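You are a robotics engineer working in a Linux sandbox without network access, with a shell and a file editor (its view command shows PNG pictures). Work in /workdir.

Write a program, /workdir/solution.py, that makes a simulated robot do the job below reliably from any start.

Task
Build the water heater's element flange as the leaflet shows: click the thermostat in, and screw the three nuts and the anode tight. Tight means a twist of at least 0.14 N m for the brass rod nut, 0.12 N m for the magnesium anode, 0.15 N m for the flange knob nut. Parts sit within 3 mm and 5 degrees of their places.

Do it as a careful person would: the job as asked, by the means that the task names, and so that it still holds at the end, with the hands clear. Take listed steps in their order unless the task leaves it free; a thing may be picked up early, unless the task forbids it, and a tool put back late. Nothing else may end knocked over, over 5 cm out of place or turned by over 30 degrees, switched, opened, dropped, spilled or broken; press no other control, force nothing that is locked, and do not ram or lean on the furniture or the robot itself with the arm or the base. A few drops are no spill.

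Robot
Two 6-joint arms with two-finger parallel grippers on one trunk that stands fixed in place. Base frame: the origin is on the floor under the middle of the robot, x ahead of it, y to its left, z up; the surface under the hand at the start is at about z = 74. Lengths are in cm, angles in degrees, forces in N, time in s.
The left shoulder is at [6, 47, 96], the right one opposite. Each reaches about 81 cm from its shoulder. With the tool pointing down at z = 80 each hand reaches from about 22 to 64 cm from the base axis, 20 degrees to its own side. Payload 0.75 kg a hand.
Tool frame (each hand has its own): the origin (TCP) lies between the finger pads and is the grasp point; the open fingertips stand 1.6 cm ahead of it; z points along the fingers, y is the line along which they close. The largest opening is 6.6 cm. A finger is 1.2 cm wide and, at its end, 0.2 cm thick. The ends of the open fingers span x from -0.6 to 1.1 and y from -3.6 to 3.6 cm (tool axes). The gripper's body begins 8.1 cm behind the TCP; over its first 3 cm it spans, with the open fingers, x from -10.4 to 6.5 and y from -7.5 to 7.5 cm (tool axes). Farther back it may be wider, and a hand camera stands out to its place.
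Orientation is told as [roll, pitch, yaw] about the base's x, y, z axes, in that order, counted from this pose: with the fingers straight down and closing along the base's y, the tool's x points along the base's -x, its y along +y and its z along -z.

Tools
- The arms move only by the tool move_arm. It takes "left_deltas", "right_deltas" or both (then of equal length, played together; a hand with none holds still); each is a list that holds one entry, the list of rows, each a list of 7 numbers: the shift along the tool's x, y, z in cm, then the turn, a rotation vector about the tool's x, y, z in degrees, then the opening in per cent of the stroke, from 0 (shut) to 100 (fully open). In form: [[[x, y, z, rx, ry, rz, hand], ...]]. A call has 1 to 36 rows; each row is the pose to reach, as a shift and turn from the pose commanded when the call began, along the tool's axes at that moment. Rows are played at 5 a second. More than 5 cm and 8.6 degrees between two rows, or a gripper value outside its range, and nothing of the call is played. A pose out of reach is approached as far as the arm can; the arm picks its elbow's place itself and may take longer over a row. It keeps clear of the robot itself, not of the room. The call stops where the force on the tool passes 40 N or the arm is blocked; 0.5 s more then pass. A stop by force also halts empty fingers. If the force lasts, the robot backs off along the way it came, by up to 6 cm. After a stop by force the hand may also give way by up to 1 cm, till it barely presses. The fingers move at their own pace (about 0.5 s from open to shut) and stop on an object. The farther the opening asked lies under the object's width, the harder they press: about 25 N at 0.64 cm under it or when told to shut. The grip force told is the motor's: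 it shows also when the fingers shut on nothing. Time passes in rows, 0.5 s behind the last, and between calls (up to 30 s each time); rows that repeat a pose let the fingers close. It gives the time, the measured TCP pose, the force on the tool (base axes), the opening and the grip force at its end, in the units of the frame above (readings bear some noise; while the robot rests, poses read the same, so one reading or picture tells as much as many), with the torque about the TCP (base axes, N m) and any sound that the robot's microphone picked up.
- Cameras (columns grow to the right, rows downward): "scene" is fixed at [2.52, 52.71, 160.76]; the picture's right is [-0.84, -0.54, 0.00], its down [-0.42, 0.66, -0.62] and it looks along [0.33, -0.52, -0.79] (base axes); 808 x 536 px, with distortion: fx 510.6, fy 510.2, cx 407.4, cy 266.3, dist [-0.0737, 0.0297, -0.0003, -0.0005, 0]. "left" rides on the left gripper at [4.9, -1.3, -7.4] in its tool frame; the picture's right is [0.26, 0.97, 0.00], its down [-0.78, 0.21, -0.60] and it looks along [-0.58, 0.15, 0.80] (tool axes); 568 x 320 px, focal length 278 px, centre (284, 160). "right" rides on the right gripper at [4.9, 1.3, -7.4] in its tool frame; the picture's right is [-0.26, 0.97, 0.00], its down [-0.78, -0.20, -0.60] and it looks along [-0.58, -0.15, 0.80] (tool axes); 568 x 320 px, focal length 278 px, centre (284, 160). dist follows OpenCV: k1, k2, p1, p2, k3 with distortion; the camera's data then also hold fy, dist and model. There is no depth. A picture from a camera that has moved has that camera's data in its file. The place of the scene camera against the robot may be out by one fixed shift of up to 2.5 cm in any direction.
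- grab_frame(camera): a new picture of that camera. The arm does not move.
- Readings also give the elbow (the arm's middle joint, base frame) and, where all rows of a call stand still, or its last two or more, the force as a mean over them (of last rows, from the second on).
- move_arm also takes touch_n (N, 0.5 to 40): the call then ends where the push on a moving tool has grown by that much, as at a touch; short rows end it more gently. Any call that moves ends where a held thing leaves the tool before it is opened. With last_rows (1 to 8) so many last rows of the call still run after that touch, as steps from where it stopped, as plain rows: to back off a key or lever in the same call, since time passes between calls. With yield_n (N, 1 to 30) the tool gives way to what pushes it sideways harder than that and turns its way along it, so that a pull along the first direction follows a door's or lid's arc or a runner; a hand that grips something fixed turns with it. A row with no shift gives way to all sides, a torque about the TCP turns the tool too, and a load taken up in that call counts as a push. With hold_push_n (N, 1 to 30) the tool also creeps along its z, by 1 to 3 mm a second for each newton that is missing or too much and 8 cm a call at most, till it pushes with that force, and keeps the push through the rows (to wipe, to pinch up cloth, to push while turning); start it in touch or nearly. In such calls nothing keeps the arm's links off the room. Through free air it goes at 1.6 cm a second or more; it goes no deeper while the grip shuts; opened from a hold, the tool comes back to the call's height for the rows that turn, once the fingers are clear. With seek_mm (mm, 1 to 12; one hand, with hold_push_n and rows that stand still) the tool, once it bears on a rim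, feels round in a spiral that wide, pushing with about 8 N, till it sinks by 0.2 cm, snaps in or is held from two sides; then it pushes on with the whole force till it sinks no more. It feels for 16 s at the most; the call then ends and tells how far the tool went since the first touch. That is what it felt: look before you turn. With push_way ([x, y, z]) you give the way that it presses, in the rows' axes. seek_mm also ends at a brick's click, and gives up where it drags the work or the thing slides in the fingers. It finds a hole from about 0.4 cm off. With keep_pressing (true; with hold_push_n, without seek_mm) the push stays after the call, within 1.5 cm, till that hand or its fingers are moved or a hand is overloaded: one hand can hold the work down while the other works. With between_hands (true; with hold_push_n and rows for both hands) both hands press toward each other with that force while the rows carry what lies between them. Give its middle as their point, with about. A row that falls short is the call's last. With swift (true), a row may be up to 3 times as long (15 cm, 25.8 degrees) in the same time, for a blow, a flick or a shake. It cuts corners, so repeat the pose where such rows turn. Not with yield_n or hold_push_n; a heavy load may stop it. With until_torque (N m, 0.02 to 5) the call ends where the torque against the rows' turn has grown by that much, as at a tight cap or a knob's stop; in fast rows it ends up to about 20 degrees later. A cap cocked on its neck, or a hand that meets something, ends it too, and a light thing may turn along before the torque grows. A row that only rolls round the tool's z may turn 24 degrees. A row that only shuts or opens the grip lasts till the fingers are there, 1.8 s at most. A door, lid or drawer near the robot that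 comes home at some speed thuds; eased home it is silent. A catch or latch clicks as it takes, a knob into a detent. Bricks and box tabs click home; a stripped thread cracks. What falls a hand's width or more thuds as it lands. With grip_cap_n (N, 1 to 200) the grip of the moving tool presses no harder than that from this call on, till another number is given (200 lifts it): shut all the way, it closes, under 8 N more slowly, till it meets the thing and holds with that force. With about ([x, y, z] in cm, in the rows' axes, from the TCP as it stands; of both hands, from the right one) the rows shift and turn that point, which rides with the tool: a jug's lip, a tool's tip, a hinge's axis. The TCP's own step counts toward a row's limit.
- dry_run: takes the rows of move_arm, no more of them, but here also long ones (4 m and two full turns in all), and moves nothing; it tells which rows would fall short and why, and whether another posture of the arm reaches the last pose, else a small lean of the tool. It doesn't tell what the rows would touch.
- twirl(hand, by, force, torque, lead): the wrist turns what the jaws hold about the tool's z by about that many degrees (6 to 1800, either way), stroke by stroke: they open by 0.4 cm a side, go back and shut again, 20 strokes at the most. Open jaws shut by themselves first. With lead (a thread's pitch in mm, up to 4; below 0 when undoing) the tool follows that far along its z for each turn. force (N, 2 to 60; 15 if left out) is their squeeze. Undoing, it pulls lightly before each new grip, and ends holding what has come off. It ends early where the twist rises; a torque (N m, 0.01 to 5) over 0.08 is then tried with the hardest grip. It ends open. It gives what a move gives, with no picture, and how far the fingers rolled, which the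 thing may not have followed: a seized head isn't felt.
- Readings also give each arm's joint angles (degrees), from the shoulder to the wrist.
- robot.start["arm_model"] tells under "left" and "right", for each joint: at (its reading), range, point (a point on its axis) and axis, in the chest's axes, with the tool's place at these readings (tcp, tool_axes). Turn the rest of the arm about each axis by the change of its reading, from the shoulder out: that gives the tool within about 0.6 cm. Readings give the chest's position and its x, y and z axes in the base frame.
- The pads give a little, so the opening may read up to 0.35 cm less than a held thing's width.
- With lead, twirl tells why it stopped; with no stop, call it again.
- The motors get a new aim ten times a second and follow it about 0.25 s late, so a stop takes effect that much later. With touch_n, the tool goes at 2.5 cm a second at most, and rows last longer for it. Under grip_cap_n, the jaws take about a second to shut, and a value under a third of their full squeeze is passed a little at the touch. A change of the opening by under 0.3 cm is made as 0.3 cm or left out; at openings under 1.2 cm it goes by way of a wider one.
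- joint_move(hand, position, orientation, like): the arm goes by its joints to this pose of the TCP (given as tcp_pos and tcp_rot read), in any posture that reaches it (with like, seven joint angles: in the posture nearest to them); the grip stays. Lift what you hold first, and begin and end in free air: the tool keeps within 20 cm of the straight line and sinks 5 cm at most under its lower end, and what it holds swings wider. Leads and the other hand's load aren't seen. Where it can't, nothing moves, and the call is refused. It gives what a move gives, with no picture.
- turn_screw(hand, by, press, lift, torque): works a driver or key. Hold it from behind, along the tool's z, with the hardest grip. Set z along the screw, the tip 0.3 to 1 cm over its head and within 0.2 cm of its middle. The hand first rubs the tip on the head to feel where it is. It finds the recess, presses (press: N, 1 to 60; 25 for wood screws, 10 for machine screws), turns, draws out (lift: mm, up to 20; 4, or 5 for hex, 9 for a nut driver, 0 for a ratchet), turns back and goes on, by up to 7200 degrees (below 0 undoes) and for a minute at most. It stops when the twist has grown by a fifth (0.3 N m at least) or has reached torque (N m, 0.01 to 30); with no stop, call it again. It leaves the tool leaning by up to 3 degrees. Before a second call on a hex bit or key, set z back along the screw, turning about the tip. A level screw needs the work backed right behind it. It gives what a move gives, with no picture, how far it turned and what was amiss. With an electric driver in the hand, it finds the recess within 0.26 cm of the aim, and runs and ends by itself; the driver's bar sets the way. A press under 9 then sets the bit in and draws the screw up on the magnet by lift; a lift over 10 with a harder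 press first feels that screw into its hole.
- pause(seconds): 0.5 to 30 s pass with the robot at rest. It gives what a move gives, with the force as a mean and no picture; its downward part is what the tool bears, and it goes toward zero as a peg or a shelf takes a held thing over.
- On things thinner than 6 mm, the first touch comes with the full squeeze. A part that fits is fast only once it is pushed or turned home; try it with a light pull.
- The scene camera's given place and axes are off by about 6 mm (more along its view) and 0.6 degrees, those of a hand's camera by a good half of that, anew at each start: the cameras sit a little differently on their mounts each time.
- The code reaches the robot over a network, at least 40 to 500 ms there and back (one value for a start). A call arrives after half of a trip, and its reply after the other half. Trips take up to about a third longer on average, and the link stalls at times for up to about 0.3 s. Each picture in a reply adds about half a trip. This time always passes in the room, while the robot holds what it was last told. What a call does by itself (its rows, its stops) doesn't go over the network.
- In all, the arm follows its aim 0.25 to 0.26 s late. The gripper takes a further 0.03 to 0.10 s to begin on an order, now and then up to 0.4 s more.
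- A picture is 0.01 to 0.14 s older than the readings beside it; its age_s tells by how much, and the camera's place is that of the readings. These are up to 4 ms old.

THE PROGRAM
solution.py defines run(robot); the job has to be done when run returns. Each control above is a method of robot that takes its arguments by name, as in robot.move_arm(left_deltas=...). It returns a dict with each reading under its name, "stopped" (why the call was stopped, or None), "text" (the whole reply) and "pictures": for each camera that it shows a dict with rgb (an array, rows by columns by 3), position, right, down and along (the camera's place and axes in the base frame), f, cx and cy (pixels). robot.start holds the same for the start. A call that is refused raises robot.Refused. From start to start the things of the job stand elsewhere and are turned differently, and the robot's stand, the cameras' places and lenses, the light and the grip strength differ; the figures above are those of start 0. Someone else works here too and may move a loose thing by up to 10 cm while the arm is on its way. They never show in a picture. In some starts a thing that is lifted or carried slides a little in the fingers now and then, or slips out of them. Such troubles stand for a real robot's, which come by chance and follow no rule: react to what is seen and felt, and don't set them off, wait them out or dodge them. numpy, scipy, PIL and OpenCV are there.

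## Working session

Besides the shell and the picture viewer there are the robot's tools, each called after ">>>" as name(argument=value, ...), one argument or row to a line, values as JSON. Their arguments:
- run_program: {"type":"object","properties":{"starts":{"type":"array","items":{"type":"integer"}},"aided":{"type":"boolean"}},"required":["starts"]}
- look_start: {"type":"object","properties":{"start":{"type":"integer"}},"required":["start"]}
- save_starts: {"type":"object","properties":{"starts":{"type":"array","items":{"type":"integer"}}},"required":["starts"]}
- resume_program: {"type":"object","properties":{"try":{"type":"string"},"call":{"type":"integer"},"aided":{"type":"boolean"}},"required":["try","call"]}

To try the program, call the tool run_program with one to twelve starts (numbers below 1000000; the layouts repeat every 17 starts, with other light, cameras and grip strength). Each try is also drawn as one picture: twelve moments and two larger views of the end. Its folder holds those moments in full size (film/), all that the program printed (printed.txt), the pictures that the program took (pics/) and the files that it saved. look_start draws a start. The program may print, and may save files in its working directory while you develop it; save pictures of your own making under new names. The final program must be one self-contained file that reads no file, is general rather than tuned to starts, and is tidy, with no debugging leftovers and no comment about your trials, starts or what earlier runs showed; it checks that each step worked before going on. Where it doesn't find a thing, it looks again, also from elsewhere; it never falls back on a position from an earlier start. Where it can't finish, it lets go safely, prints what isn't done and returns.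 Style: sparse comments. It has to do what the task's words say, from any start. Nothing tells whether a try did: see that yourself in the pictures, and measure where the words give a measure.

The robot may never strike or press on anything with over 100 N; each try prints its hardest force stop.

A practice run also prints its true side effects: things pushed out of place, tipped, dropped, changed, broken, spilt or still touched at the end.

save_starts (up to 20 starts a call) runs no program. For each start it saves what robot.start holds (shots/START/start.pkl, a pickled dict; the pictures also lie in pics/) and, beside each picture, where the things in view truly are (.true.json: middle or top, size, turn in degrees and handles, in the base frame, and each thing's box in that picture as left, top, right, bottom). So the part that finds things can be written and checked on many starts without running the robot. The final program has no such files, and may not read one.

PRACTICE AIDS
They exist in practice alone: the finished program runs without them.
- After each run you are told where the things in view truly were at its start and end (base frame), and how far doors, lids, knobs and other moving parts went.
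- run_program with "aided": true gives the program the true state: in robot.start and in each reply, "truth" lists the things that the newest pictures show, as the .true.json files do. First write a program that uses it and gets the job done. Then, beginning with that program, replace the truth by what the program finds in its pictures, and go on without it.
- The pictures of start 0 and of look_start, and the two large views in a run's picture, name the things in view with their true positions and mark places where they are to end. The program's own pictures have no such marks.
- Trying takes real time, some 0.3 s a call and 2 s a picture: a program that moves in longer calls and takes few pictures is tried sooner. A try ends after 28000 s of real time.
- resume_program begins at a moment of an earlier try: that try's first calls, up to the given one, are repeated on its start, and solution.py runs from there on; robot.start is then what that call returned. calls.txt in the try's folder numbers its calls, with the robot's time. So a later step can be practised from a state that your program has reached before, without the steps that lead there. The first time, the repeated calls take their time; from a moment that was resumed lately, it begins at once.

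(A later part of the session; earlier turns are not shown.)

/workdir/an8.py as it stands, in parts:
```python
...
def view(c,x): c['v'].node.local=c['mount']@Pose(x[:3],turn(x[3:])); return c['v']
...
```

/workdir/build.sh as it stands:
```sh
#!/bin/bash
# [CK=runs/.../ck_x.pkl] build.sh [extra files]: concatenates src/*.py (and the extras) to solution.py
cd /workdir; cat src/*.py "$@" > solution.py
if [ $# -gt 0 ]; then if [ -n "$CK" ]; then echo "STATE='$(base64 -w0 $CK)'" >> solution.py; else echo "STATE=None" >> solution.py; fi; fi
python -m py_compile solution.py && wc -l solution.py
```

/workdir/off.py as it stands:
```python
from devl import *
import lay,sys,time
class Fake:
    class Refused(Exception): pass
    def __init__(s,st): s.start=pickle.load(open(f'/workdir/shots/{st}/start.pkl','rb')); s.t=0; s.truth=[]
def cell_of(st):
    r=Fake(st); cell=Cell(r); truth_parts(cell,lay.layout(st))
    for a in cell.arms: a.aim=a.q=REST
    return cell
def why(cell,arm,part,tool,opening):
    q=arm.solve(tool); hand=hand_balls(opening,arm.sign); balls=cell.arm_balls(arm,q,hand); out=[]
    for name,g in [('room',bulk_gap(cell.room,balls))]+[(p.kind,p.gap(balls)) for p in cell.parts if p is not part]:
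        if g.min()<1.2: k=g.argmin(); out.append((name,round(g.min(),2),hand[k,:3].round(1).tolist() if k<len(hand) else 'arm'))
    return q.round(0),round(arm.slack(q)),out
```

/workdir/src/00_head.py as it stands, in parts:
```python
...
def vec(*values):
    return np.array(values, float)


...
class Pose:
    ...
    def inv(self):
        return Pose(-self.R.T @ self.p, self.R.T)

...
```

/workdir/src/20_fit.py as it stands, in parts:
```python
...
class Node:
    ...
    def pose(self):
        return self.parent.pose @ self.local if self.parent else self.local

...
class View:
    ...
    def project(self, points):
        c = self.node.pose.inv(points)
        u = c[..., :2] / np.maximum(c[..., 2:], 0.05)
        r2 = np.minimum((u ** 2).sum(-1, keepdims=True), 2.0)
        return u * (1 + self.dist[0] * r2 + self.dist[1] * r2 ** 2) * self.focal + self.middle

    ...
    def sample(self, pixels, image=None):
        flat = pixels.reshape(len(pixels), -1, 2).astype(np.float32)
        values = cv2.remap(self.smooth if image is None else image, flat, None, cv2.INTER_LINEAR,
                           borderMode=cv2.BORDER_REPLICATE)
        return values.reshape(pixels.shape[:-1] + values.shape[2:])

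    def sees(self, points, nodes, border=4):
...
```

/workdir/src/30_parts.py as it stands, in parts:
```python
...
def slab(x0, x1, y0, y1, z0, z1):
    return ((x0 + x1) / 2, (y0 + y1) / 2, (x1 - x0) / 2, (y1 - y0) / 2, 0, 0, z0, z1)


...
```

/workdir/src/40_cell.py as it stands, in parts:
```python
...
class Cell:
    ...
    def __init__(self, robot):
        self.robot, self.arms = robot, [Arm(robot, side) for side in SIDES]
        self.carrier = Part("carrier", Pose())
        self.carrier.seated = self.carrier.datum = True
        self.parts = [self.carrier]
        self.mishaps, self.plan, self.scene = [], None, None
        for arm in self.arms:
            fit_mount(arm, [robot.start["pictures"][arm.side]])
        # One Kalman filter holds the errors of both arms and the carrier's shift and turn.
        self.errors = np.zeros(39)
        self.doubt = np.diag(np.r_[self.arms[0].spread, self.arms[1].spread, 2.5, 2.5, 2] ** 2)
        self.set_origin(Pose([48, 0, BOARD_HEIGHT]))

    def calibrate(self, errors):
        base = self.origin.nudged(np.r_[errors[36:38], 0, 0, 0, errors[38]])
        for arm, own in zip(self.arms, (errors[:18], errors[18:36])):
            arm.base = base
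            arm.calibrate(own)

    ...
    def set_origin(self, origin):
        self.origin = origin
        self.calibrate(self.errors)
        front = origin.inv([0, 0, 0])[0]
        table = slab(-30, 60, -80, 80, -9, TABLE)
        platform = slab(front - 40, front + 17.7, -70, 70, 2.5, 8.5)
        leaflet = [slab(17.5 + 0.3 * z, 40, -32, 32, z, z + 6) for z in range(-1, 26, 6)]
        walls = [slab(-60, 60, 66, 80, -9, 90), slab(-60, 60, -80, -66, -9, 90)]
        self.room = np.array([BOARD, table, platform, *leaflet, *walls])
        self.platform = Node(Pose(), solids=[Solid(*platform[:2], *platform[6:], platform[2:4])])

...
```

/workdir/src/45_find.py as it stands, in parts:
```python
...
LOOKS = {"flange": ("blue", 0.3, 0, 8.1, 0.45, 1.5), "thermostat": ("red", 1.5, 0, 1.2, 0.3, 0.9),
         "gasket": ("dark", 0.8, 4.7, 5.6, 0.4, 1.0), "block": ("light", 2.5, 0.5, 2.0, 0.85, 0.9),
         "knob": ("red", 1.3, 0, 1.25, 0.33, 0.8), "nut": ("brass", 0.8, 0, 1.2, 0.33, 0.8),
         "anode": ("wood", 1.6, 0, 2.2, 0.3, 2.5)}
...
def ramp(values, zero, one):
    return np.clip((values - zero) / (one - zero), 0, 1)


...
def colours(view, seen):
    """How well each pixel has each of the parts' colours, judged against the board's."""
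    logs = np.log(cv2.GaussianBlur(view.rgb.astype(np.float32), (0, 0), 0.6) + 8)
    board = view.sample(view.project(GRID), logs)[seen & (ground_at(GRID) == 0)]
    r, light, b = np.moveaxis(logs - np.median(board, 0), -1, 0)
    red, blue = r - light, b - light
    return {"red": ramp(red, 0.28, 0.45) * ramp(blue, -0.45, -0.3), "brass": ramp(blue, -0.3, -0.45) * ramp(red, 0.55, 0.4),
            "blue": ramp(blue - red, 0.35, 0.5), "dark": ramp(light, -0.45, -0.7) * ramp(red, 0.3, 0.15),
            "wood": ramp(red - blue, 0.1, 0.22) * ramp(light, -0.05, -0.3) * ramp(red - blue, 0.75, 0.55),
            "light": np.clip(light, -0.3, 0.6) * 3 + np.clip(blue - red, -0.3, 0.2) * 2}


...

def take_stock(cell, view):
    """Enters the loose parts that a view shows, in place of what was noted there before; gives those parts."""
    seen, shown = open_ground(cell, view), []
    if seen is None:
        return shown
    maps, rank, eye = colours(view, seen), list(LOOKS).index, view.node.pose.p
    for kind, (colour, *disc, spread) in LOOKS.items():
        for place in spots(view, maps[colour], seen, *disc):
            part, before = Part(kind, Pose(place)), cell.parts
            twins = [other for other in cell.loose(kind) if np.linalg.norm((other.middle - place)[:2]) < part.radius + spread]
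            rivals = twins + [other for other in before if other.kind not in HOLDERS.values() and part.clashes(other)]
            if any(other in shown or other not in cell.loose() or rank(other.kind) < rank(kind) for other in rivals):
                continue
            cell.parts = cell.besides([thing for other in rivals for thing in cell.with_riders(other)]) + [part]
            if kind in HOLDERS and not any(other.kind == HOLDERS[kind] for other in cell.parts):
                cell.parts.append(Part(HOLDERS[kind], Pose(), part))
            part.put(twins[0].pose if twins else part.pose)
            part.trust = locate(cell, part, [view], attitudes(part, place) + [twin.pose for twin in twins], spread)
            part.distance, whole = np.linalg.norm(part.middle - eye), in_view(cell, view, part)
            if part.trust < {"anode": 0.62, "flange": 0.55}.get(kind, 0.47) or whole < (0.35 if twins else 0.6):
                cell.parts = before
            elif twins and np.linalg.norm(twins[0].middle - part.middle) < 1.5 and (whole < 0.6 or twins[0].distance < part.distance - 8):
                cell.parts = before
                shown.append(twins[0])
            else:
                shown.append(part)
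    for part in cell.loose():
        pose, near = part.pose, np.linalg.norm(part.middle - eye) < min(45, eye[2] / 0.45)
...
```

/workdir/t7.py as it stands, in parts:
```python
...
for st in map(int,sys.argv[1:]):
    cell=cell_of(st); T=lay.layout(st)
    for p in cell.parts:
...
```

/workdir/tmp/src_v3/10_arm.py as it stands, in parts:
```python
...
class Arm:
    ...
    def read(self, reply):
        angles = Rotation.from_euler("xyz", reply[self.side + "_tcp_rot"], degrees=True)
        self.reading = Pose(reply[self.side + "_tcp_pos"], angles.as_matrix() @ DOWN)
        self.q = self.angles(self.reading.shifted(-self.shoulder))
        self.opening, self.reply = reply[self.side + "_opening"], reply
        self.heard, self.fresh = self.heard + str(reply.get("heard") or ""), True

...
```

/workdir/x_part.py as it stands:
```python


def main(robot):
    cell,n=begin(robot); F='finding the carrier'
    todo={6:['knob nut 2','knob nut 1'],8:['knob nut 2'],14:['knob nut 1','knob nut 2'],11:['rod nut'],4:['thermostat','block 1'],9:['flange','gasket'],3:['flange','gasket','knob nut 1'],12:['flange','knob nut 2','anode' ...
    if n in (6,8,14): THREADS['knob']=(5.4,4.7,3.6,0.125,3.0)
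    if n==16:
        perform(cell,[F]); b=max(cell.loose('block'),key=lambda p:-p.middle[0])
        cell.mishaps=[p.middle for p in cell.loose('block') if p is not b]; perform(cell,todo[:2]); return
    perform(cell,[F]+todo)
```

View /workdir/tmp/m.png

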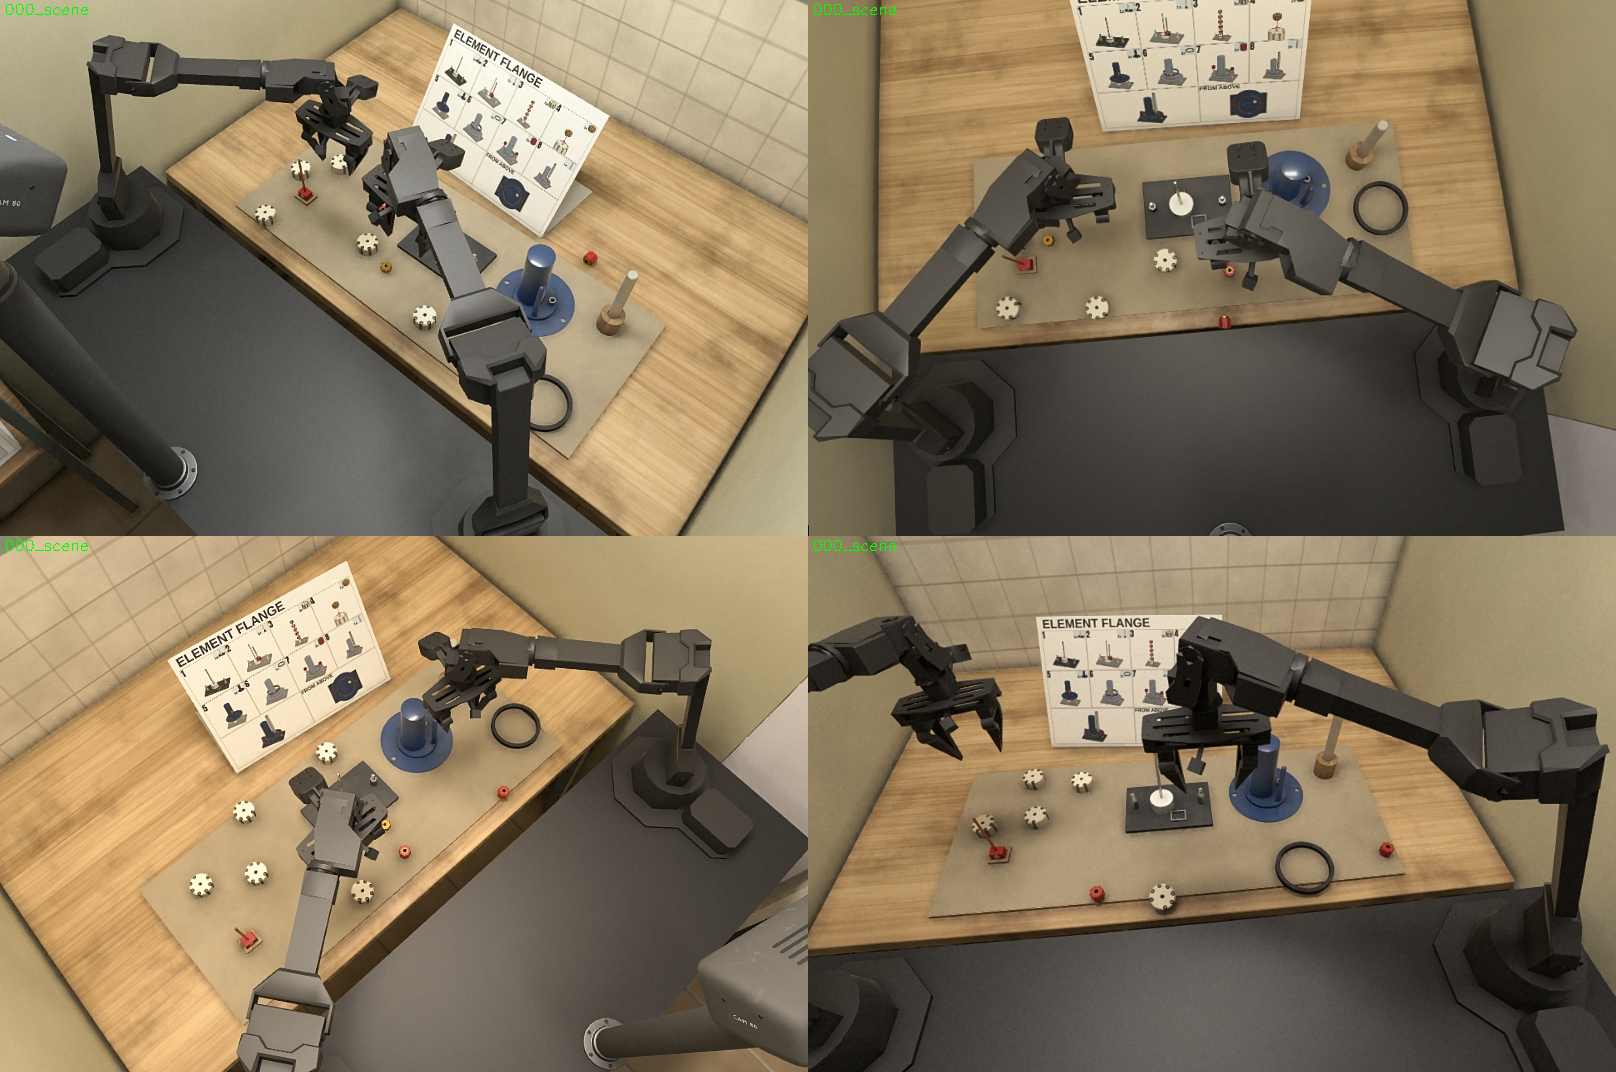

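```bash
cd /workdir && cp -r src tmp/src_v4 && cat an23.py sv.py devl.py && python - <<'E'
import re
p='src/40_cell.py'; s=open(p).read()
s=s.replace('''        self.mishaps, self.plan, self.scene = [], None, None
''','''        self.mishaps, self.plan, self.leaflet_span = [], None, [-32, 32]
''')
s=s.replace('''        self.calibrate(self.errors)
        front = origin.inv([0, 0, 0])[0]
''','''        self.calibrate(self.errors)
        self.furnish()

    def furnish(self):
        front = self.origin.inv([0, 0, 0])[0]
''')
s=s.replace("slab(17.5 + 0.3 * z, 40, -32, 32, z, z + 6)","slab(17.5 + 0.3 * z, 40, *self.leaflet_span, z, z + 6)")
open(p,'w').write(s)
p='src/45_find.py'; s=open(p).read()
s=s.replace('''            "light": np.clip''','''            "table": ramp(red - blue, 0.1, 0.22), "light": np.clip''')
s=s.replace('''def take_stock(cell, view):''','''def bound_leaflet(cell, view, table):
    """Narrows the span in which the leaflet may stand, as far as bare table shows beside it."""
    for y in (*range(-32, -12), *range(13, 33)):
        points = vec(*itertools.product((20.5, 24), (y - 1, y, y + 1), [2]))
        if view.sees(points, view.screens + cell.parts).all() and view.sample(view.project(points), table).min() > 0.5:
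            low, high = cell.leaflet_span
            cell.leaflet_span = [max(low, y - 2), high] if y < 0 else [low, min(high, y + 2)]
    cell.furnish()


def take_stock(cell, view):''')
s=s.replace('''    maps, rank, eye = colours(view, seen), list(LOOKS).index, view.node.pose.p
''','''    maps, rank, eye = colours(view, seen), list(LOOKS).index, view.node.pose.p
    bound_leaflet(cell, view, maps["table"])
''')
s=s.replace('''{"anode": 0.62, "flange": 0.55}.get(kind, 0.47)''','''{"anode": 0.62, "flange": 0.55, "thermostat": 0.53}.get(kind, 0.47)''')
open(p,'w').write(s)
E
```

```text
from sv import *
import sys
def report(cell,truth,tag):
    good=[];bad=[];left=list(truth)
    for part in cell.loose():
        m=[t for t in left if t.kind==part.kind and np.linalg.norm((t.middle-part.middle)[:2])<2.5]
        if m: left.remove(m[0]); good.append('%s%d/%.1f%s'%(part.kind[0],100*part.trust,np.linalg.norm((m[0].middle-part.middle)[:2]),('L%d:%d'%(part.pose.lean,m[0].tilt) if part.pose.lean>3 or m[0].tilt>3 else '')+('y%d'%wrap(part.pose.yaw-m[0].pose.yaw) if part.kind in KEYED else '')))
        else: bad.append('%s%d(%d,%d)'%(part.kind[0],100*part.trust,*part.middle[:2]))
    print('  ',tag,' '.join(sorted(good)),'| BAD',' '.join(bad),'| MISS',[t.kind for t in left if t.kind in LOOKS],len(cell.parts)-len(cell.loose()))
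for st in (STARTS if len(sys.argv)<2 else [int(sys.argv[1])]):
    cell,truth,views,pic,d=survey_of(st); C=cell.C; cell.parts=[cell.carrier]
    for a in cell.arms: a.aim=a.q=REST
    t0=time.time(); O=Pose([48,0,BOARD_HEIGHT]); cell.set_origin(O)
    v=View(pic,Node(O.inv@camera_pose(pic))); v.screens=[cell.hand_node(a) for a in cell.arms]
    p=find_carrier(cell,v)
    O=O@p; cell.set_origin(O); v.node.local=O.inv@camera_pose(pic); v.screens=[cell.hand_node(a) for a in cell.arms]
    take_stock(cell,v); report(cell,truth,st); cell.set_origin(Pose(C))
    for k,w in enumerate(views):
        if not w.e["ok"]: continue
        take_stock(cell,w)
        if len(sys.argv)>1: report(cell,truth,k)
    report(cell,truth,'%.0fs'%(time.time()-t0))
from off import *
STARTS=(18,19,20,23,25,26,28,31,33)
def survey_of(st):
    d=pickle.load(open(f'/workdir/runs/024_start{st}/survey.pkl','rb'))
    cell=Cell(Fake(st%17)); truth_parts(cell,d['T']); truth=cell.parts[1:]
    for p in truth:
        c=[t for t in d['T'] if KIND.get(t['name'])==p.kind]
        p.tilt=min(c,key=lambda t:np.linalg.norm(vec(*t['centre'])-cell.C-p.middle))['tilt'] if c else 0
    views=[unpack(e) for e in d['views']]
    for v in views: v.screens=[v.hand]+v.others
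    pic=dict(d['scenes'][0]['pic']); pic['rgb']=cv2.imdecode(pic['rgb'],1)
    return cell,truth,views,pic,d
import dev,glob,os; from dev import *; dev.G=globals(); load(*[os.path.basename(f)[:-3] for f in sorted(glob.glob('/workdir/src/*.py'))]); exec(open('/workdir/x_tools.py').read())
def unpack(e,sigma=None):
    pic=dict(e['pic']); pic['rgb']=cv2.imdecode(pic['rgb'],1); v=View(pic,Node(Pose(*e['cam']),sigma))
    v.others=[Node(Pose(*e['other']),screens=hand_screens(e.get('other_opening',6.6)))]; v.e=e; v.opening=e['opening']
    if 'eye' in e: v.hand=Node(Pose(*e['eye']).inv,parent=v.node,screens=hand_screens(e['opening']))
    v.arm=True
    return v
```

```bash
cd /workdir && sed -i "s/take_stock(cell,v); report(cell,truth,st);/take_stock(cell,v); print(cell.leaflet_span); report(cell,truth,st);/; s/report(cell,truth,'%.0fs'%(time.time()-t0))/report(cell,truth,'%.0fs'%(time.time()-t0)); print(cell.leaflet_span,[(t['centre'][1]-C[1]-21,t['centre'][1]-C[1]+21) for t in d['T'] if 'leaf' in t['name']])/" an23.py && time python an23.py
```

```text
[-21, 32]
   18 a72/0.7 b64/0.3 b71/0.1L24:24 b74/0.2 b75/0.2 b75/0.2 f74/0.3y0 g88/0.3 k72/0.2 k78/0.7 n83/0.1 t54/0.5y2 | BAD  | MISS [] 3
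   28s a84/0.2 b62/0.1 b69/0.2 b69/0.2L24:24 b70/0.2 b80/0.1 f80/0.1y0 g91/0.1 k70/0.1 k76/0.1 n85/0.1 t71/0.1y1 | BAD  | MISS [] 3
[-19, 32] []
[-16, 32]
   19 a78/0.1 b76/0.0 b76/0.1 b78/0.2 b79/0.0 b80/0.0 f82/0.1y0 g89/0.1L9:9 k81/0.1L179:0 k83/0.1L179:0 n76/0.1 t73/0.1y-1 | BAD  | MISS [] 3
   28s a78/0.2 b60/0.2 b68/0.0 b72/0.2 b76/0.1 b78/0.1 f69/0.5y-1 g89/0.2L6:9 k80/0.1 k86/0.1 n86/0.2 t75/0.1y0 | BAD  | MISS [] 3
[-16, 32] [(np.float64(-12.5), np.float64(29.5))]
[-23, 30]
   20 a74/0.5 b72/0.4 b75/0.6 b77/0.4 b78/0.4 b80/0.5L10:16 f73/0.3y0 g87/0.4L8:8 k75/0.6 k85/0.1 n86/0.2 t67/0.4y0 | BAD  | MISS [] 3
   23s a70/0.2 b60/0.2 b66/0.2 b68/0.0 b70/0.1 b71/0.1L17:16 f81/0.5y-1 g87/0.4L8:8 k74/0.1 k75/0.6 n66/0.2 t73/0.0y0 | BAD  | MISS [] 3
[-22, 30] []
[-31, 23]
   23 a76/0.8 b68/0.4 b70/0.5 b73/0.4 b80/0.4 b86/0.2 f78/0.4y0 g79/0.7 k86/0.4 n84/0.4 t73/0.4y0 | BAD  | MISS ['knob'] 3
   27s a79/0.1 b54/0.1 b57/0.0 b58/0.1 b65/0.1 b73/0.2 f66/0.4y0 g90/0.1 k55/0.3L90:90 k75/0.1 n78/0.1 t67/0.1y0 | BAD  | MISS [] 3
[-31, 22] [(np.float64(-25.5), np.float64(16.5))]
[-21, 32]
   25 b74/1.0 b75/0.4 b77/0.9 b83/0.5 b83/1.1 f76/0.6y0 g88/1.0 k70/0.9L89:90 k86/0.5 n84/0.4 t66/0.8y0 | BAD  | MISS ['anode'] 2
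   23s a75/0.2 b47/0.1 b49/0.2 b60/0.1 b66/0.3L18:0 b81/0.1 f76/0.6y0 g89/0.3 k70/0.9L89:90 k77/0.1 n72/0.1 t72/0.0y0 | BAD  | MISS [] 3
[-18, 32] []
[-29, 24]
   26 a72/0.2 b68/0.1 b70/0.1 b70/0.1 b74/0.2 b77/0.2 f75/0.1y0 g87/0.4 k82/0.2 k83/0.1 n85/0.1 t61/0.1y0 | BAD  | MISS [] 3
   36s a77/0.1 b51/0.1 b56/0.1 b57/0.2 b59/0.1 b78/0.1 g89/0.2 k75/0.1 k77/0.1 n87/0.1 t76/0.0y0 | BAD b47(18,10) f68(-2,-19) | MISS ['flange'] 3
[-29, 24] [(np.float64(-22.7), np.float64(19.3))]
[-27, 28]
   28 a70/0.1 b64/0.1 b65/0.2 b68/0.2 b73/0.1 b81/0.1 f78/0.1y0 g88/0.3 k82/0.3 k85/0.1 t64/0.0y0 | BAD  | MISS ['nut'] 3
   23s a78/0.3 b52/0.1 b60/0.2 b68/0.1 b70/0.1 b83/0.2 f76/0.1y0 g91/0.3 k69/0.1 k84/0.3 n54/0.2L90:90 t71/0.2y0 | BAD  | MISS [] 3
[-26, 26] []
[-21, 32]
   31 a73/1.1 b70/0.6 b71/0.9 b74/0.7L25:19 b74/0.8 b80/0.3 f70/0.6y2 g89/1.1 k85/0.3 n80/0.4 t65/0.8y0 | BAD  | MISS ['knob'] 3
   27s a77/0.2 b48/0.1 b48/0.2 b52/0.1 b54/0.3L17:19 b58/0.1 f76/0.1y0 g90/0.2 k73/0.1 n76/0.1 t60/0.1y0 | BAD  | MISS ['knob'] 3
[-20, 30] []
[-21, 31]
   33 a72/0.4 b70/0.6 b71/0.5L11:15 b71/0.6 b73/0.4 b77/0.2 f73/0.4y1 g87/0.3L5:9 k85/0.3 k85/0.5 n86/0.4 t79/0.6y0 | BAD  | MISS [] 3
   30s a72/0.1 b54/0.1 b59/0.1L10:15 b62/0.2 b66/0.2 b76/0.2 f62/0.4y2 g87/0.3L5:9 k69/0.1 k85/0.5 n73/0.2 t69/0.2y0 | BAD  | MISS [] 3
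[-21, 29] []
real	4m9.956s
user	3m50.748s
sys	0m0.794s
```

```bash
cd /workdir && sed -i "s/cell=cell_of(st); T=lay.layout(st)/cell=cell_of(st); T=lay.layout(st)\n    if st==8: cell.leaflet_span=[-19,32]; cell.furnish()/" t7.py && time python t7.py 8
```

```text
8 knob [ 17.3 -24.5   0.4] direct 0.1 None 0s
   move (np.float64(0.35), 'right', 0, 135, array([ -1.9, -16. ,   1.3]), array([1., 0., 0.]), 0) 2s
8 knob [ -1.9 -16.    1.3] direct 0.44 ('right', 0, 70) 1s
real	0m3.488s
user	0m3.252s
sys	0m0.141s
```

```bash
cd /workdir && ./build.sh x_tools.py x_part.py
```

```text
1986 solution.py
```

>>> run_program(
  starts=[40,42,48,45,38,43,37,46,50],
  aided=true,
)

```text
start 40: the program ran to its end; ended at 1477 s after 628 calls; force stops 0; side effects: none; picture: runs/027_start40/film.png
truly, at the start (base frame, cm): ceramic element block middle [24.4, 22.1, 76.2], turned 90.0 degrees; ceramic element block middle [25.9, 40.1, 76.2], turned 65.0 degrees; ceramic element block middle [32.6, 7.9, 76.2], turned -170.0 degrees; ceramic element block middle [48.8, 34.4, 76.2], turned 88.0 degrees; ceramic element block middle [39.9, 37.9, 76.2], turned 73.0 degrees; sheathed flange middle [45.5, -19.0, 82.7], turned -90.0 degrees; flange gasket middle [39.6, -37.0, 75.5], turned 143.0 degrees; stem thermostat middle [34.5, 36.5, 81.1], turned -90.0 degrees; brass rod nut middle [39.1, 31.6, 75.6], turned 173.0 degrees; flange knob nut middle [19.3, -2.8, 75.2], turned -92.0 degrees; flange knob nut middle [29.4, -4.7, 76.1], turned 131.0 degrees; magnesium anode middle [50.5, -33.5, 84.2], turned -90.0 degrees; heater flange work board middle [40.5, 2.5, 76.7], turned -90.0 degrees; element carrier middle [43.5, 2.5, 83.8], turned -90.0 degrees
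truly, at the end (base frame, cm): ceramic element block middle [24.4, 22.1, 76.2], turned 90.0 degrees; ceramic element block middle [25.9, 40.1, 76.2], turned 65.0 degrees; ceramic element block middle [32.6, 7.9, 76.2], turned -170.0 degrees; ceramic element block middle [48.8, 34.4, 76.2], turned 88.0 degrees; ceramic element block middle [39.9, 37.9, 76.2], turned 73.0 degrees; sheathed flange middle [45.5, -19.0, 82.7], turned -90.0 degrees; flange gasket middle [39.6, -37.0, 75.5], turned 143.0 degrees; stem thermostat middle [34.5, 36.5, 81.1], turned -90.0 degrees; brass rod nut middle [39.1, 31.6, 75.6], turned 173.0 degrees; flange knob nut middle [43.5, 8.9, 79.7], turned -46.0 degrees; flange knob nut middle [42.0, -5.1, 80.0], turned -78.0 degrees; magnesium anode middle [50.5, -33.5, 84.2], turned -90.0 degrees; element carrier middle [42.7, 1.9, 83.8], turned -96.0 degrees; heater flange work board middle [40.5, 2.5, 76.7], turned -90.0 degrees; element flange leaflet middle [70.9, -2.0, 87.3], turned -92.0 degrees
CRASH
sim 1477.1 calls 628

start 42: the program ran to its end; ended at 272 s after 106 calls; force stops 0; side effects: none; picture: runs/027_start42/film.png
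truly, at the start (base frame, cm): ceramic element block middle [43.8, 37.4, 76.2], turned 131.0 degrees; ceramic element block middle [32.3, -9.9, 76.2], turned 155.0 degrees; ceramic element block middle [29.3, 33.6, 76.2], turned 128.0 degrees; ceramic element block middle [38.2, 11.0, 76.2], turned -81.0 degrees; ceramic element block middle [51.2, 31.6, 76.2], turned 21.0 degrees; sheathed flange middle [50.5, -24.0, 82.7], turned -90.0 degrees; flange gasket middle [33.0, -37.8, 75.5], turned 43.0 degrees; stem thermostat middle [39.5, 31.5, 81.1], turned -90.0 degrees; brass rod nut middle [36.6, 4.3, 75.6], turned -93.0 degrees; flange knob nut middle [46.9, 14.4, 76.1], turned -114.0 degrees; flange knob nut middle [67.0, -27.0, 75.2], turned -97.0 degrees; magnesium anode middle [55.5, -38.5, 84.2], turned -90.0 degrees; heater flange work board middle [45.5, -2.5, 76.7], turned -90.0 degrees; element carrier middle [48.5, -2.5, 83.8], turned -90.0 degrees
truly, at the end (base frame, cm): ceramic element block middle [43.8, 37.4, 76.2], turned 131.0 degrees; ceramic element block middle [32.3, -9.9, 76.2], turned 155.0 degrees; ceramic element block middle [29.3, 33.6, 76.2], turned 128.0 degrees; ceramic element block middle [38.2, 11.0, 76.2], turned -81.0 degrees; ceramic element block middle [51.2, 31.6, 76.2], turned 21.0 degrees; sheathed flange middle [50.5, -24.0, 82.7], turned -90.0 degrees; flange gasket middle [33.0, -37.8, 75.5], turned 43.0 degrees; stem thermostat middle [39.5, 31.5, 81.1], turned -90.0 degrees; brass rod nut middle [36.6, 4.3, 75.6], turned -93.0 degrees; flange knob nut middle [47.4, -10.0, 80.0], turned -48.0 degrees; flange knob nut middle [67.0, -27.0, 75.2], turned -97.0 degrees; magnesium anode middle [55.5, -38.5, 84.2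], turned -90.0 degrees
sim 271.6 calls 106

start 48: the program ran to its end; ended at 517 s after 210 calls; force stops 0; side effects: none; picture: runs/027_start48/film.png
truly, at the start (base frame, cm): ceramic element block middle [38.5, 27.8, 76.2], turned -87.0 degrees; ceramic element block middle [45.9, 25.4, 76.2], turned 58.0 degrees; ceramic element block middle [26.4, 26.3, 75.9], turned 132.0 degrees; ceramic element block middle [36.8, 6.0, 76.2], turned 78.0 degrees; ceramic element block middle [48.5, 36.5, 76.2], turned 22.0 degrees; sheathed flange middle [42.5, -18.9, 82.7], turned -3.0 degrees; flange gasket middle [37.5, -38.4, 75.5], turned 6.0 degrees; stem thermostat middle [39.5, 36.5, 81.1], turned -90.0 degrees; brass rod nut middle [29.8, 5.2, 75.6], turned 157.0 degrees; flange knob nut middle [36.9, -0.8, 76.1], turned -96.0 degrees; flange knob nut middle [24.9, -26.0, 75.2], turned 104.0 degrees; magnesium anode middle [55.5, -33.5, 84.2], turned -90.0 degrees; heater flange work board middle [45.5, 2.5, 76.7], turned -90.0 degrees; element carrier middle [48.5, 2.5, 83.8], turned -90.0 degrees
truly, at the end (base frame, cm): ceramic element block middle [38.5, 27.8, 76.2], turned -87.0 degrees; ceramic element block middle [45.9, 25.4, 76.2], turned 58.0 degrees; ceramic element block middle [26.4, 26.3, 75.9], turned 132.0 degrees; ceramic element block middle [36.8, 6.0, 76.2], turned 78.0 degrees; ceramic element block middle [48.5, 36.5, 76.2], turned 23.0 degrees; sheathed flange middle [42.5, -18.9, 82.7], turned -3.0 degrees; flange gasket middle [37.5, -38.4, 75.5], turned 6.0 degrees; stem thermostat middle [39.5, 36.5, 81.1], turned -90.0 degrees; brass rod nut middle [29.8, 5.2, 75.6], turned 157.0 degrees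; flange knob nut middle [47.4, 8.6, 80.0], turned 160.0 degrees; flange knob nut middle [45.3, -5.3, 80.0], turned -95.0 degrees; magnesium anode middle [55.5, -33.5, 84.2], turned -90.0 degrees
sim 517.0 calls 210

start 45: the program ran to its end; ended at 278 s after 107 calls; force stops 0; side effects: none; picture: runs/027_start45/film.png
truly, at the start (base frame, cm): ceramic element block middle [55.8, 19.8, 76.2], turned 42.0 degrees; ceramic element block middle [65.8, 11.7, 76.2], turned 10.0 degrees; ceramic element block middle [37.2, 38.7, 76.2], turned -18.0 degrees; ceramic element block middle [56.7, 39.1, 76.2], turned -47.0 degrees; ceramic element block middle [37.5, 8.8, 76.2], turned 25.0 degrees; sheathed flange middle [58.4, -19.5, 82.7], turned -78.0 degrees; flange gasket middle [37.8, -27.8, 75.5], turned 79.0 degrees; stem thermostat middle [44.5, 36.5, 81.1], turned -90.0 degrees; brass rod nut middle [31.0, 24.5, 75.2], turned 97.0 degrees; flange knob nut middle [33.8, -7.9, 76.1], turned -167.0 degrees; flange knob nut middle [55.8, -42.2, 76.1], turned -123.0 degrees; magnesium anode middle [60.5, -33.5, 84.2], turned -90.0 degrees; element carrier middle [53.5, 2.5, 83.8], turned -90.0 degrees; heater flange work board middle [50.5, 2.5, 76.7], turned -90.0 degrees
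truly, at the end (base frame, cm): ceramic element block middle [55.8, 19.8, 76.2], turned 43.0 degrees; ceramic element block middle [65.8, 11.7, 76.2], turned 10.0 degrees; ceramic element block middle [37.2, 38.7, 76.2], turned -18.0 degrees; ceramic element block middle [56.7, 39.1, 76.2], turned -47.0 degrees; ceramic element block middle [37.5, 8.8, 76.2], turned 25.0 degrees; sheathed flange middle [58.4, -19.5, 82.7], turned -78.0 degrees; flange gasket middle [37.8, -27.8, 75.5], turned 79.0 degrees; stem thermostat middle [44.5, 36.5, 81.1], turned -90.0 degrees; brass rod nut middle [53.5, 3.7, 92.3], turned 124.0 degrees; flange knob nut middle [33.8, -7.9, 76.1], turned -166.0 degrees; flange knob nut middle [55.8, -42.2, 76.1], turned -123.0 degrees; magnesium anode middle [60.5, -33.5, 84.2], turned -90.0 degrees
sim 278.1 calls 107

start 38: the program ran to its end; ended at 262 s after 122 calls; force stops 0; side effects: none; picture: runs/027_start38/film.png
truly, at the start (base frame, cm): ceramic element block middle [37.4, -8.2, 76.2], turned -3.0 degrees; ceramic element block middle [56.9, 33.2, 76.2], turned 131.0 degrees; ceramic element block middle [32.7, 29.0, 76.2], turned -8.0 degrees; ceramic element block middle [57.3, 23.7, 76.2], turned 65.0 degrees; ceramic element block middle [48.1, 40.1, 76.2], turned 6.0 degrees; sheathed flange middle [49.2, -23.1, 82.7], turned 1.0 degrees; flange gasket middle [45.7, -42.8, 75.5], turned 41.0 degrees; stem thermostat middle [44.5, 31.5, 81.1], turned -90.0 degrees; brass rod nut middle [60.4, 15.9, 75.6], turned 130.0 degrees; flange knob nut middle [37.8, -21.7, 76.1], turned 132.0 degrees; flange knob nut middle [40.8, -1.3, 76.1], turned 99.0 degrees; magnesium anode middle [60.5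, -38.5, 84.2], turned -90.0 degrees; heater flange work board middle [50.5, -2.5, 76.7], turned -90.0 degrees; element carrier middle [53.5, -2.5, 83.8], turned -90.0 degrees
truly, at the end (base frame, cm): ceramic element block middle [53.5, -1.3, 79.8], turned 27.0 degrees; ceramic element block middle [56.9, 33.2, 76.2], turned 131.0 degrees; ceramic element block middle [32.7, 29.0, 76.2], turned -8.0 degrees; ceramic element block middle [57.3, 23.7, 76.2], turned 66.0 degrees; ceramic element block middle [48.1, 40.1, 76.2], turned 6.0 degrees; sheathed flange middle [58.3, -23.3, 82.7], turned 0.0 degrees; flange gasket middle [45.7, -42.8, 75.5], turned 41.0 degrees; stem thermostat middle [50.1, -4.5, 82.2], turned -89.0 degrees; brass rod nut middle [60.4, 15.9, 75.6], turned 130.0 degrees; flange knob nut middle [37.8, -21.7, 76.1], turned 132.0 degrees; flange knob nut middle [40.8, -1.3, 76.1], turned 99.0 degrees; magnesium anode middle [60.5, -38.5, 84.2], turned -90.0 degrees
sim 261.4 calls 122

start 43: the program ran to its end; ended at 292 s after 138 calls; force stops 0; side effects: none; picture: runs/027_start43/film.png
truly, at the start (base frame, cm): ceramic element block middle [45.1, 31.7, 76.2], turned 76.0 degrees; ceramic element block middle [37.8, 41.9, 76.2], turned 166.0 degrees; ceramic element block middle [56.7, 8.2, 76.2], turned -73.0 degrees; ceramic element block middle [33.4, 22.1, 76.2], turned 37.0 degrees; ceramic element block middle [30.4, -0.4, 76.2], turned 159.0 degrees; sheathed flange middle [43.6, -21.3, 82.7], turned 80.0 degrees; flange gasket middle [26.7, -33.0, 75.5], turned -175.0 degrees; stem thermostat middle [34.5, 36.5, 81.1], turned -90.0 degrees; brass rod nut middle [51.8, 36.8, 75.6], turned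 13.0 degrees; flange knob nut middle [55.1, -0.5, 76.1], turned -28.0 degrees; flange knob nut middle [27.1, 13.3, 76.1], turned 113.0 degrees; magnesium anode middle [50.5, -33.5, 84.2], turned -90.0 degrees; heater flange work board middle [40.5, 2.5, 76.7], turned -90.0 degrees; element carrier middle [43.5, 2.5, 83.8], turned -90.0 degrees
truly, at the end (base frame, cm): ceramic element block middle [45.1, 31.7, 76.2], turned 76.0 degrees; ceramic element block middle [37.8, 41.9, 76.2], turned 166.0 degrees; ceramic element block middle [56.7, 8.2, 76.2], turned -73.0 degrees; ceramic element block middle [33.4, 22.1, 76.2], turned 37.0 degrees; ceramic element block middle [30.4, -0.4, 76.2], turned 159.0 degrees; sheathed flange middle [43.4, 2.6, 86.3], turned -90.0 degrees; flange gasket middle [43.4, 2.6, 79.4], turned 132.0 degrees; stem thermostat middle [34.5, 36.5, 81.1], turned -90.0 degrees; brass rod nut middle [51.8, 36.8, 75.6], turned 13.0 degrees; flange knob nut middle [55.1, -0.5, 76.1], turned -28.0 degrees; flange knob nut middle [27.1, 13.3, 76.1], turned 113.0 degrees; magnesium anode middle [50.5, -33.5, 84.2], turned -90.0 degrees
sim 291.6 calls 138

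start 37: the program ran to its end; ended at 218 s after 109 calls; force stops 1, the hardest at 40 N; side effects: flange plate is still touched; picture: runs/027_start37/film.png
truly, at the start (base frame, cm): ceramic element block middle [36.2, 16.1, 76.2], turned 178.0 degrees; ceramic element block middle [42.2, 27.4, 76.2], turned 12.0 degrees; ceramic element block middle [63.7, 30.9, 76.2], turned -74.0 degrees; ceramic element block middle [37.0, 36.4, 76.2], turned -39.0 degrees; ceramic element block middle [31.1, 23.9, 75.8], turned -9.0 degrees; sheathed flange middle [55.5, -19.0, 82.7], turned -90.0 degrees; flange gasket middle [54.8, -43.7, 75.3], turned 134.0 degrees; stem thermostat middle [44.5, 36.5, 81.1], turned -90.0 degrees; brass rod nut middle [40.2, 6.9, 75.6], turned -176.0 degrees; flange knob nut middle [65.2, -32.4, 76.1], turned -68.0 degrees; flange knob nut middle [44.4, 0.4, 76.1], turned -177.0 degrees; magnesium anode middle [60.5, -33.5, 84.2], turned -90.0 degrees; heater flange work board middle [50.5, 2.5, 76.7], turned -90.0 degrees; element carrier middle [53.5, 2.5, 83.8], turned -90.0 degrees
truly, at the end (base frame, cm): ceramic element block middle [36.2, 16.1, 76.2], turned 178.0 degrees; ceramic element block middle [42.2, 27.4, 76.2], turned 12.0 degrees; ceramic element block middle [63.7, 30.9, 76.2], turned -73.0 degrees; ceramic element block middle [37.0, 36.4, 76.2], turned -39.0 degrees; ceramic element block middle [31.1, 23.9, 75.8], turned -10.0 degrees; sheathed flange middle [50.8, 1.9, 100.5], turned -61.0 degrees; flange gasket middle [54.8, -43.8, 75.3], turned 134.0 degrees; stem thermostat middle [44.5, 36.5, 81.1], turned -90.0 degrees; brass rod nut middle [40.2, 6.9, 75.6], turned -175.0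 degrees; flange knob nut middle [65.2, -32.4, 76.1], turned -68.0 degrees; flange knob nut middle [44.4, 0.4, 76.1], turned -177.0 degrees; magnesium anode middle [60.5, -33.5, 84.2], turned -90.0 degrees; element carrier middle [53.5, 2.5, 83.8], turned -90.0 degrees; heater flange work board middle [50.5, 2.5, 76.7], turned -90.0 degrees; element flange leaflet middle [83.0, 6.0, 87.3], turned -95.0 degrees
CRASH
sim 217.8 calls 109

start 46: the program ran to its end; ended at 227 s after 112 calls; force stops 11, the hardest at 40 N; side effects: none; picture: runs/027_start46/film.png
truly, at the start (base frame, cm): ceramic element block middle [37.9, 25.6, 76.2], turned 10.0 degrees; ceramic element block middle [47.1, 23.4, 76.2], turned -109.0 degrees; ceramic element block middle [43.5, 45.2, 76.2], turned 148.0 degrees; ceramic element block middle [31.4, 0.9, 76.2], turned 89.0 degrees; ceramic element block middle [57.0, 27.5, 76.2], turned 149.0 degrees; sheathed flange middle [50.5, -19.0, 82.7], turned -90.0 degrees; flange gasket middle [31.5, -29.0, 75.5], turned -174.0 degrees; stem thermostat middle [39.5, 36.5, 81.1], turned -90.0 degrees; brass rod nut middle [32.6, 35.5, 75.6], turned 18.0 degrees; flange knob nut middle [36.3, -40.6, 76.1], turned -87.0 degrees; flange knob nut middle [55.1, -41.6, 76.1], turned 125.0 degrees; magnesium anode middle [55.5, -33.5, 84.2], turned -90.0 degrees; heater flange work board middle [45.5, 2.5, 76.7], turned -90.0 degrees; element carrier middle [48.5, 2.5, 83.8], turned -90.0 degrees
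truly, at the end (base frame, cm): ceramic element block middle [37.9, 25.6, 76.2], turned 10.0 degrees; ceramic element block middle [47.1, 23.4, 76.2], turned -109.0 degrees; ceramic element block middle [43.5, 45.2, 76.2], turned 148.0 degrees; ceramic element block middle [31.4, 0.9, 76.2], turned 89.0 degrees; ceramic element block middle [57.0, 27.5, 76.2], turned 149.0 degrees; sheathed flange middle [50.6, -18.9, 82.7], turned -100.0 degrees; flange gasket middle [31.5, -29.0, 75.5], turned -174.0 degrees; stem thermostat middle [39.5, 36.5, 81.1], turned -90.0 degrees; brass rod nut middle [32.6, 35.5, 75.6], turned 18.0 degrees; flange knob nut middle [36.3, -40.6, 76.1], turned -87.0 degrees; flange knob nut middle [55.1, -41.6, 76.1], turned 125.0 degrees; magnesium anode middle [55.5, -33.5, 84.2], turned -90.0 degrees; element carrier middle [48.5, 2.5, 83.8], turned -90.0 degrees; heater flange work board middle [45.5, 2.5, 76.7], turned -90.0 degrees; element flange leaflet middle [80.4, 1.6, 87.3], turned -87.0 degrees
CRASH
sim 227.3 calls 112

start 50: the program ran to its end; ended at 219 s after 102 calls; force stops 0; side effects: none; picture: runs/027_start50/film.png
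truly, at the start (base frame, cm): ceramic element block middle [63.2, 26.8, 76.2], turned 30.0 degrees; ceramic element block middle [29.5, 2.5, 76.2], turned 136.0 degrees; ceramic element block middle [60.7, 5.9, 76.2], turned -98.0 degrees; ceramic element block middle [25.8, 10.0, 75.8], turned -154.0 degrees; ceramic element block middle [55.2, 32.2, 76.2], turned 23.0 degrees; sheathed flange middle [52.9, -26.0, 82.7], turned -13.0 degrees; flange gasket middle [36.7, -47.9, 75.4], turned -14.0 degrees; stem thermostat middle [39.5, 31.5, 81.1], turned -90.0 degrees; brass rod nut middle [40.8, 14.4, 75.6], turned 102.0 degrees; flange knob nut middle [30.6, -33.7, 76.1], turned 34.0 degrees; flange knob nut middle [34.8, -16.7, 76.1], turned -55.0 degrees; magnesium anode middle [55.5, -38.5, 84.2], turned -90.0 degrees; element carrier middle [48.5, -2.5, 83.8], turned -90.0 degrees; heater flange work board middle [45.5, -2.5, 76.7], turned -90.0 degrees
truly, at the end (base frame, cm): ceramic element block middle [63.2, 26.8, 76.2], turned 30.0 degrees; ceramic element block middle [29.5, 2.5, 76.2], turned 136.0 degrees; ceramic element block middle [48.5, -1.3, 82.4], turned -97.0 degrees; ceramic element block middle [48.5, -1.3, 79.8], turned -56.0 degrees; ceramic element block middle [55.2, 32.2, 76.2], turned 23.0 degrees; sheathed flange middle [52.9, -26.0, 82.7], turned -13.0 degrees; flange gasket middle [36.7, -47.9, 75.4], turned -14.0 degrees; stem thermostat middle [39.5, 31.5, 81.1], turned -90.0 degrees; brass rod nut middle [40.8, 14.4, 75.6], turned 102.0 degrees; flange knob nut middle [30.6, -33.7, 76.1], turned 34.0 degrees; flange knob nut middle [34.8, -16.7, 76.1], turned -55.0 degrees; magnesium anode middle [55.5, -38.5, 84.2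], turned -90.0 degrees
sim 219.4 calls 102
```

```bash
cd /workdir; cat runs/027_start42/notes.txt | cut -c1-260
```

```text
layout 8
===== finding the carrier 0
a66(7,-36) b58(3,34) g88(-16,-35) b77(-10,14) k62(-1,17) t77(-9,34) b74(-5,40) b80(-19,36) k74(18,-25) f65(2,-22) b54(-16,-7) n77(-12,7)
CHECKPOINT finding_the_carrier call 36
===== knob nut 2 96.1
  99 #38/1 inspect knob left 0.65 err [-0.07  0.11 -0.03] yaw 0.0/-24.0 lean 0.0/0 [-1.67 17.01 -0.03]
  99 #38/2 seen 0.65 err [-0.07  0.11 -0.03] yaw 0.0/-24.0 lean 0.0/0 [-1.67 17.01 -0.03]
  99 #38/2 plan knob 0.59 left -100 50 -30.00 [ 0.  -7.   4.7]
 108 #41/3 pre 0.72 err [-0.04 -0.09 -0.07] yaw -0.0/-24.0 lean 0.0/0
 113 #44/3 shut 2.27 [ 0.26 -0.02  0.13 -0.24 -0.66  0.31]
 114 #46/4 held 0.60 err [-0.08 -0.13 -0.03] yaw -0.0/-33.0 lean 0.5/0
Attempt 1: no free way for the right arm
 126 #48/4 TROUBLE no free way for the right arm
 134 #55/7 over 0.62 err [ 0.13  0.05 -0.09] yaw 69.9/37.0 lean 0.9/1 [-0.28  0.14  3.51 -0.61  0.65 -0.14]
 141 #60/9 align 0.62 err [ 0.09  0.08 -0.13] yaw 70.3/38.0 lean 0.3/1 [-0.01  0.09  1.27  0.18  0.18  0.29]
 143 #61/9 plain [0.07 0.14 0.03 0.23 0.1  0.16] 2.27 F[0.7, 0.4, 1.1] M[0.09, 0.0, 0.13]
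 145 #64/11 check 0.64 err [ 0.15  0.12 -0.12] yaw 70.3/38.0 lean 0.3/0 [ 0.05  0.12 -0.12  0.15  0.23  0.26]
 150 #67/11 strokes right 80 70 24
 165 #73/12 turns 0.67 err [ 0.11  0.01 -0.12] yaw -0.0/38.0 lean 0.0/0 [ 0.01 -6.99  4.58] (199.09 0.77) [0.02 0.08 0.01] [ 0.59 -0.17 -0.58]
 185 #77/13 turns 0.72 err [ 0.14  0.06 -0.16] yaw -0.0/226.0 lean 0.0/0 [ 0.04 -6.94  4.24] (206.76 0.80) [-0.    0.08  0.04] [ 0.59 -0.19 -0.61]
 204 #81/14 turns 0.66 err [ 0.16  0.05 -0.19] yaw -0.0/41.0 lean 0.0/0 [ 0.06 -6.95  3.91] (199.70 0.78) [0.02 0.08 0.11] [ 0.6 -0.2 -0.6]
 223 #85/15 turns 0.72 err [-0.    0.04 -0.1 ] yaw -0.0/51.0 lean 0.0/0 [ 0.04 -6.96  3.8 ] (194.35 0.76) [0.01 0.09 0.11] [ 0.38 -0.39 -2.  ]
 238 #88/16 turns 0.74 err [ 0.02  0.04 -0.08] yaw 0.0/47.0 lean 0.0/0 [ 0.01 -6.98  3.82] (182.69 0.72) [0.   0.09 0.03] [ 0.06 -0.67 -4.04]
 245 #91/16 twist 11.33 [-0.02  0.07 -0.02] 2.27 F[0.0, 0.0, -4.3] M[0.14, -0.41, -0.27] stopped in row 5 (right hand): the torque grew by the amount asked; the commanded pose is now the measured one 
 251 #96/17 turns 0.76 err [ 0.02  0.06 -0.08] yaw -0.0/42.0 lean 0.0/0 [ 0.01 -6.96  3.82] (198.58 0.75) [0.01 0.08 0.09] [ 0.04 -0.72 -4.08]
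 258 #99/17 twist 11.02 [-0.01  0.1   0.1 ] 2.27 F[0.2, 0.3, -5.3] M[-0.06, -0.34, -0.27] stopped in row 5 (right hand): the torque grew by the amount asked; the commanded pose is now the measured one 
 263 #104/18 turns 0.76 err [ 0.03  0.08 -0.1 ] yaw -0.0/42.0 lean 0.0/0 [ 0.02 -6.94  3.8 ] (189.95 0.75) [-0.06  0.08  0.1 ] [ 0.04 -0.76 -4.09]
CHECKPOINT knob_nut_2 call 105
```

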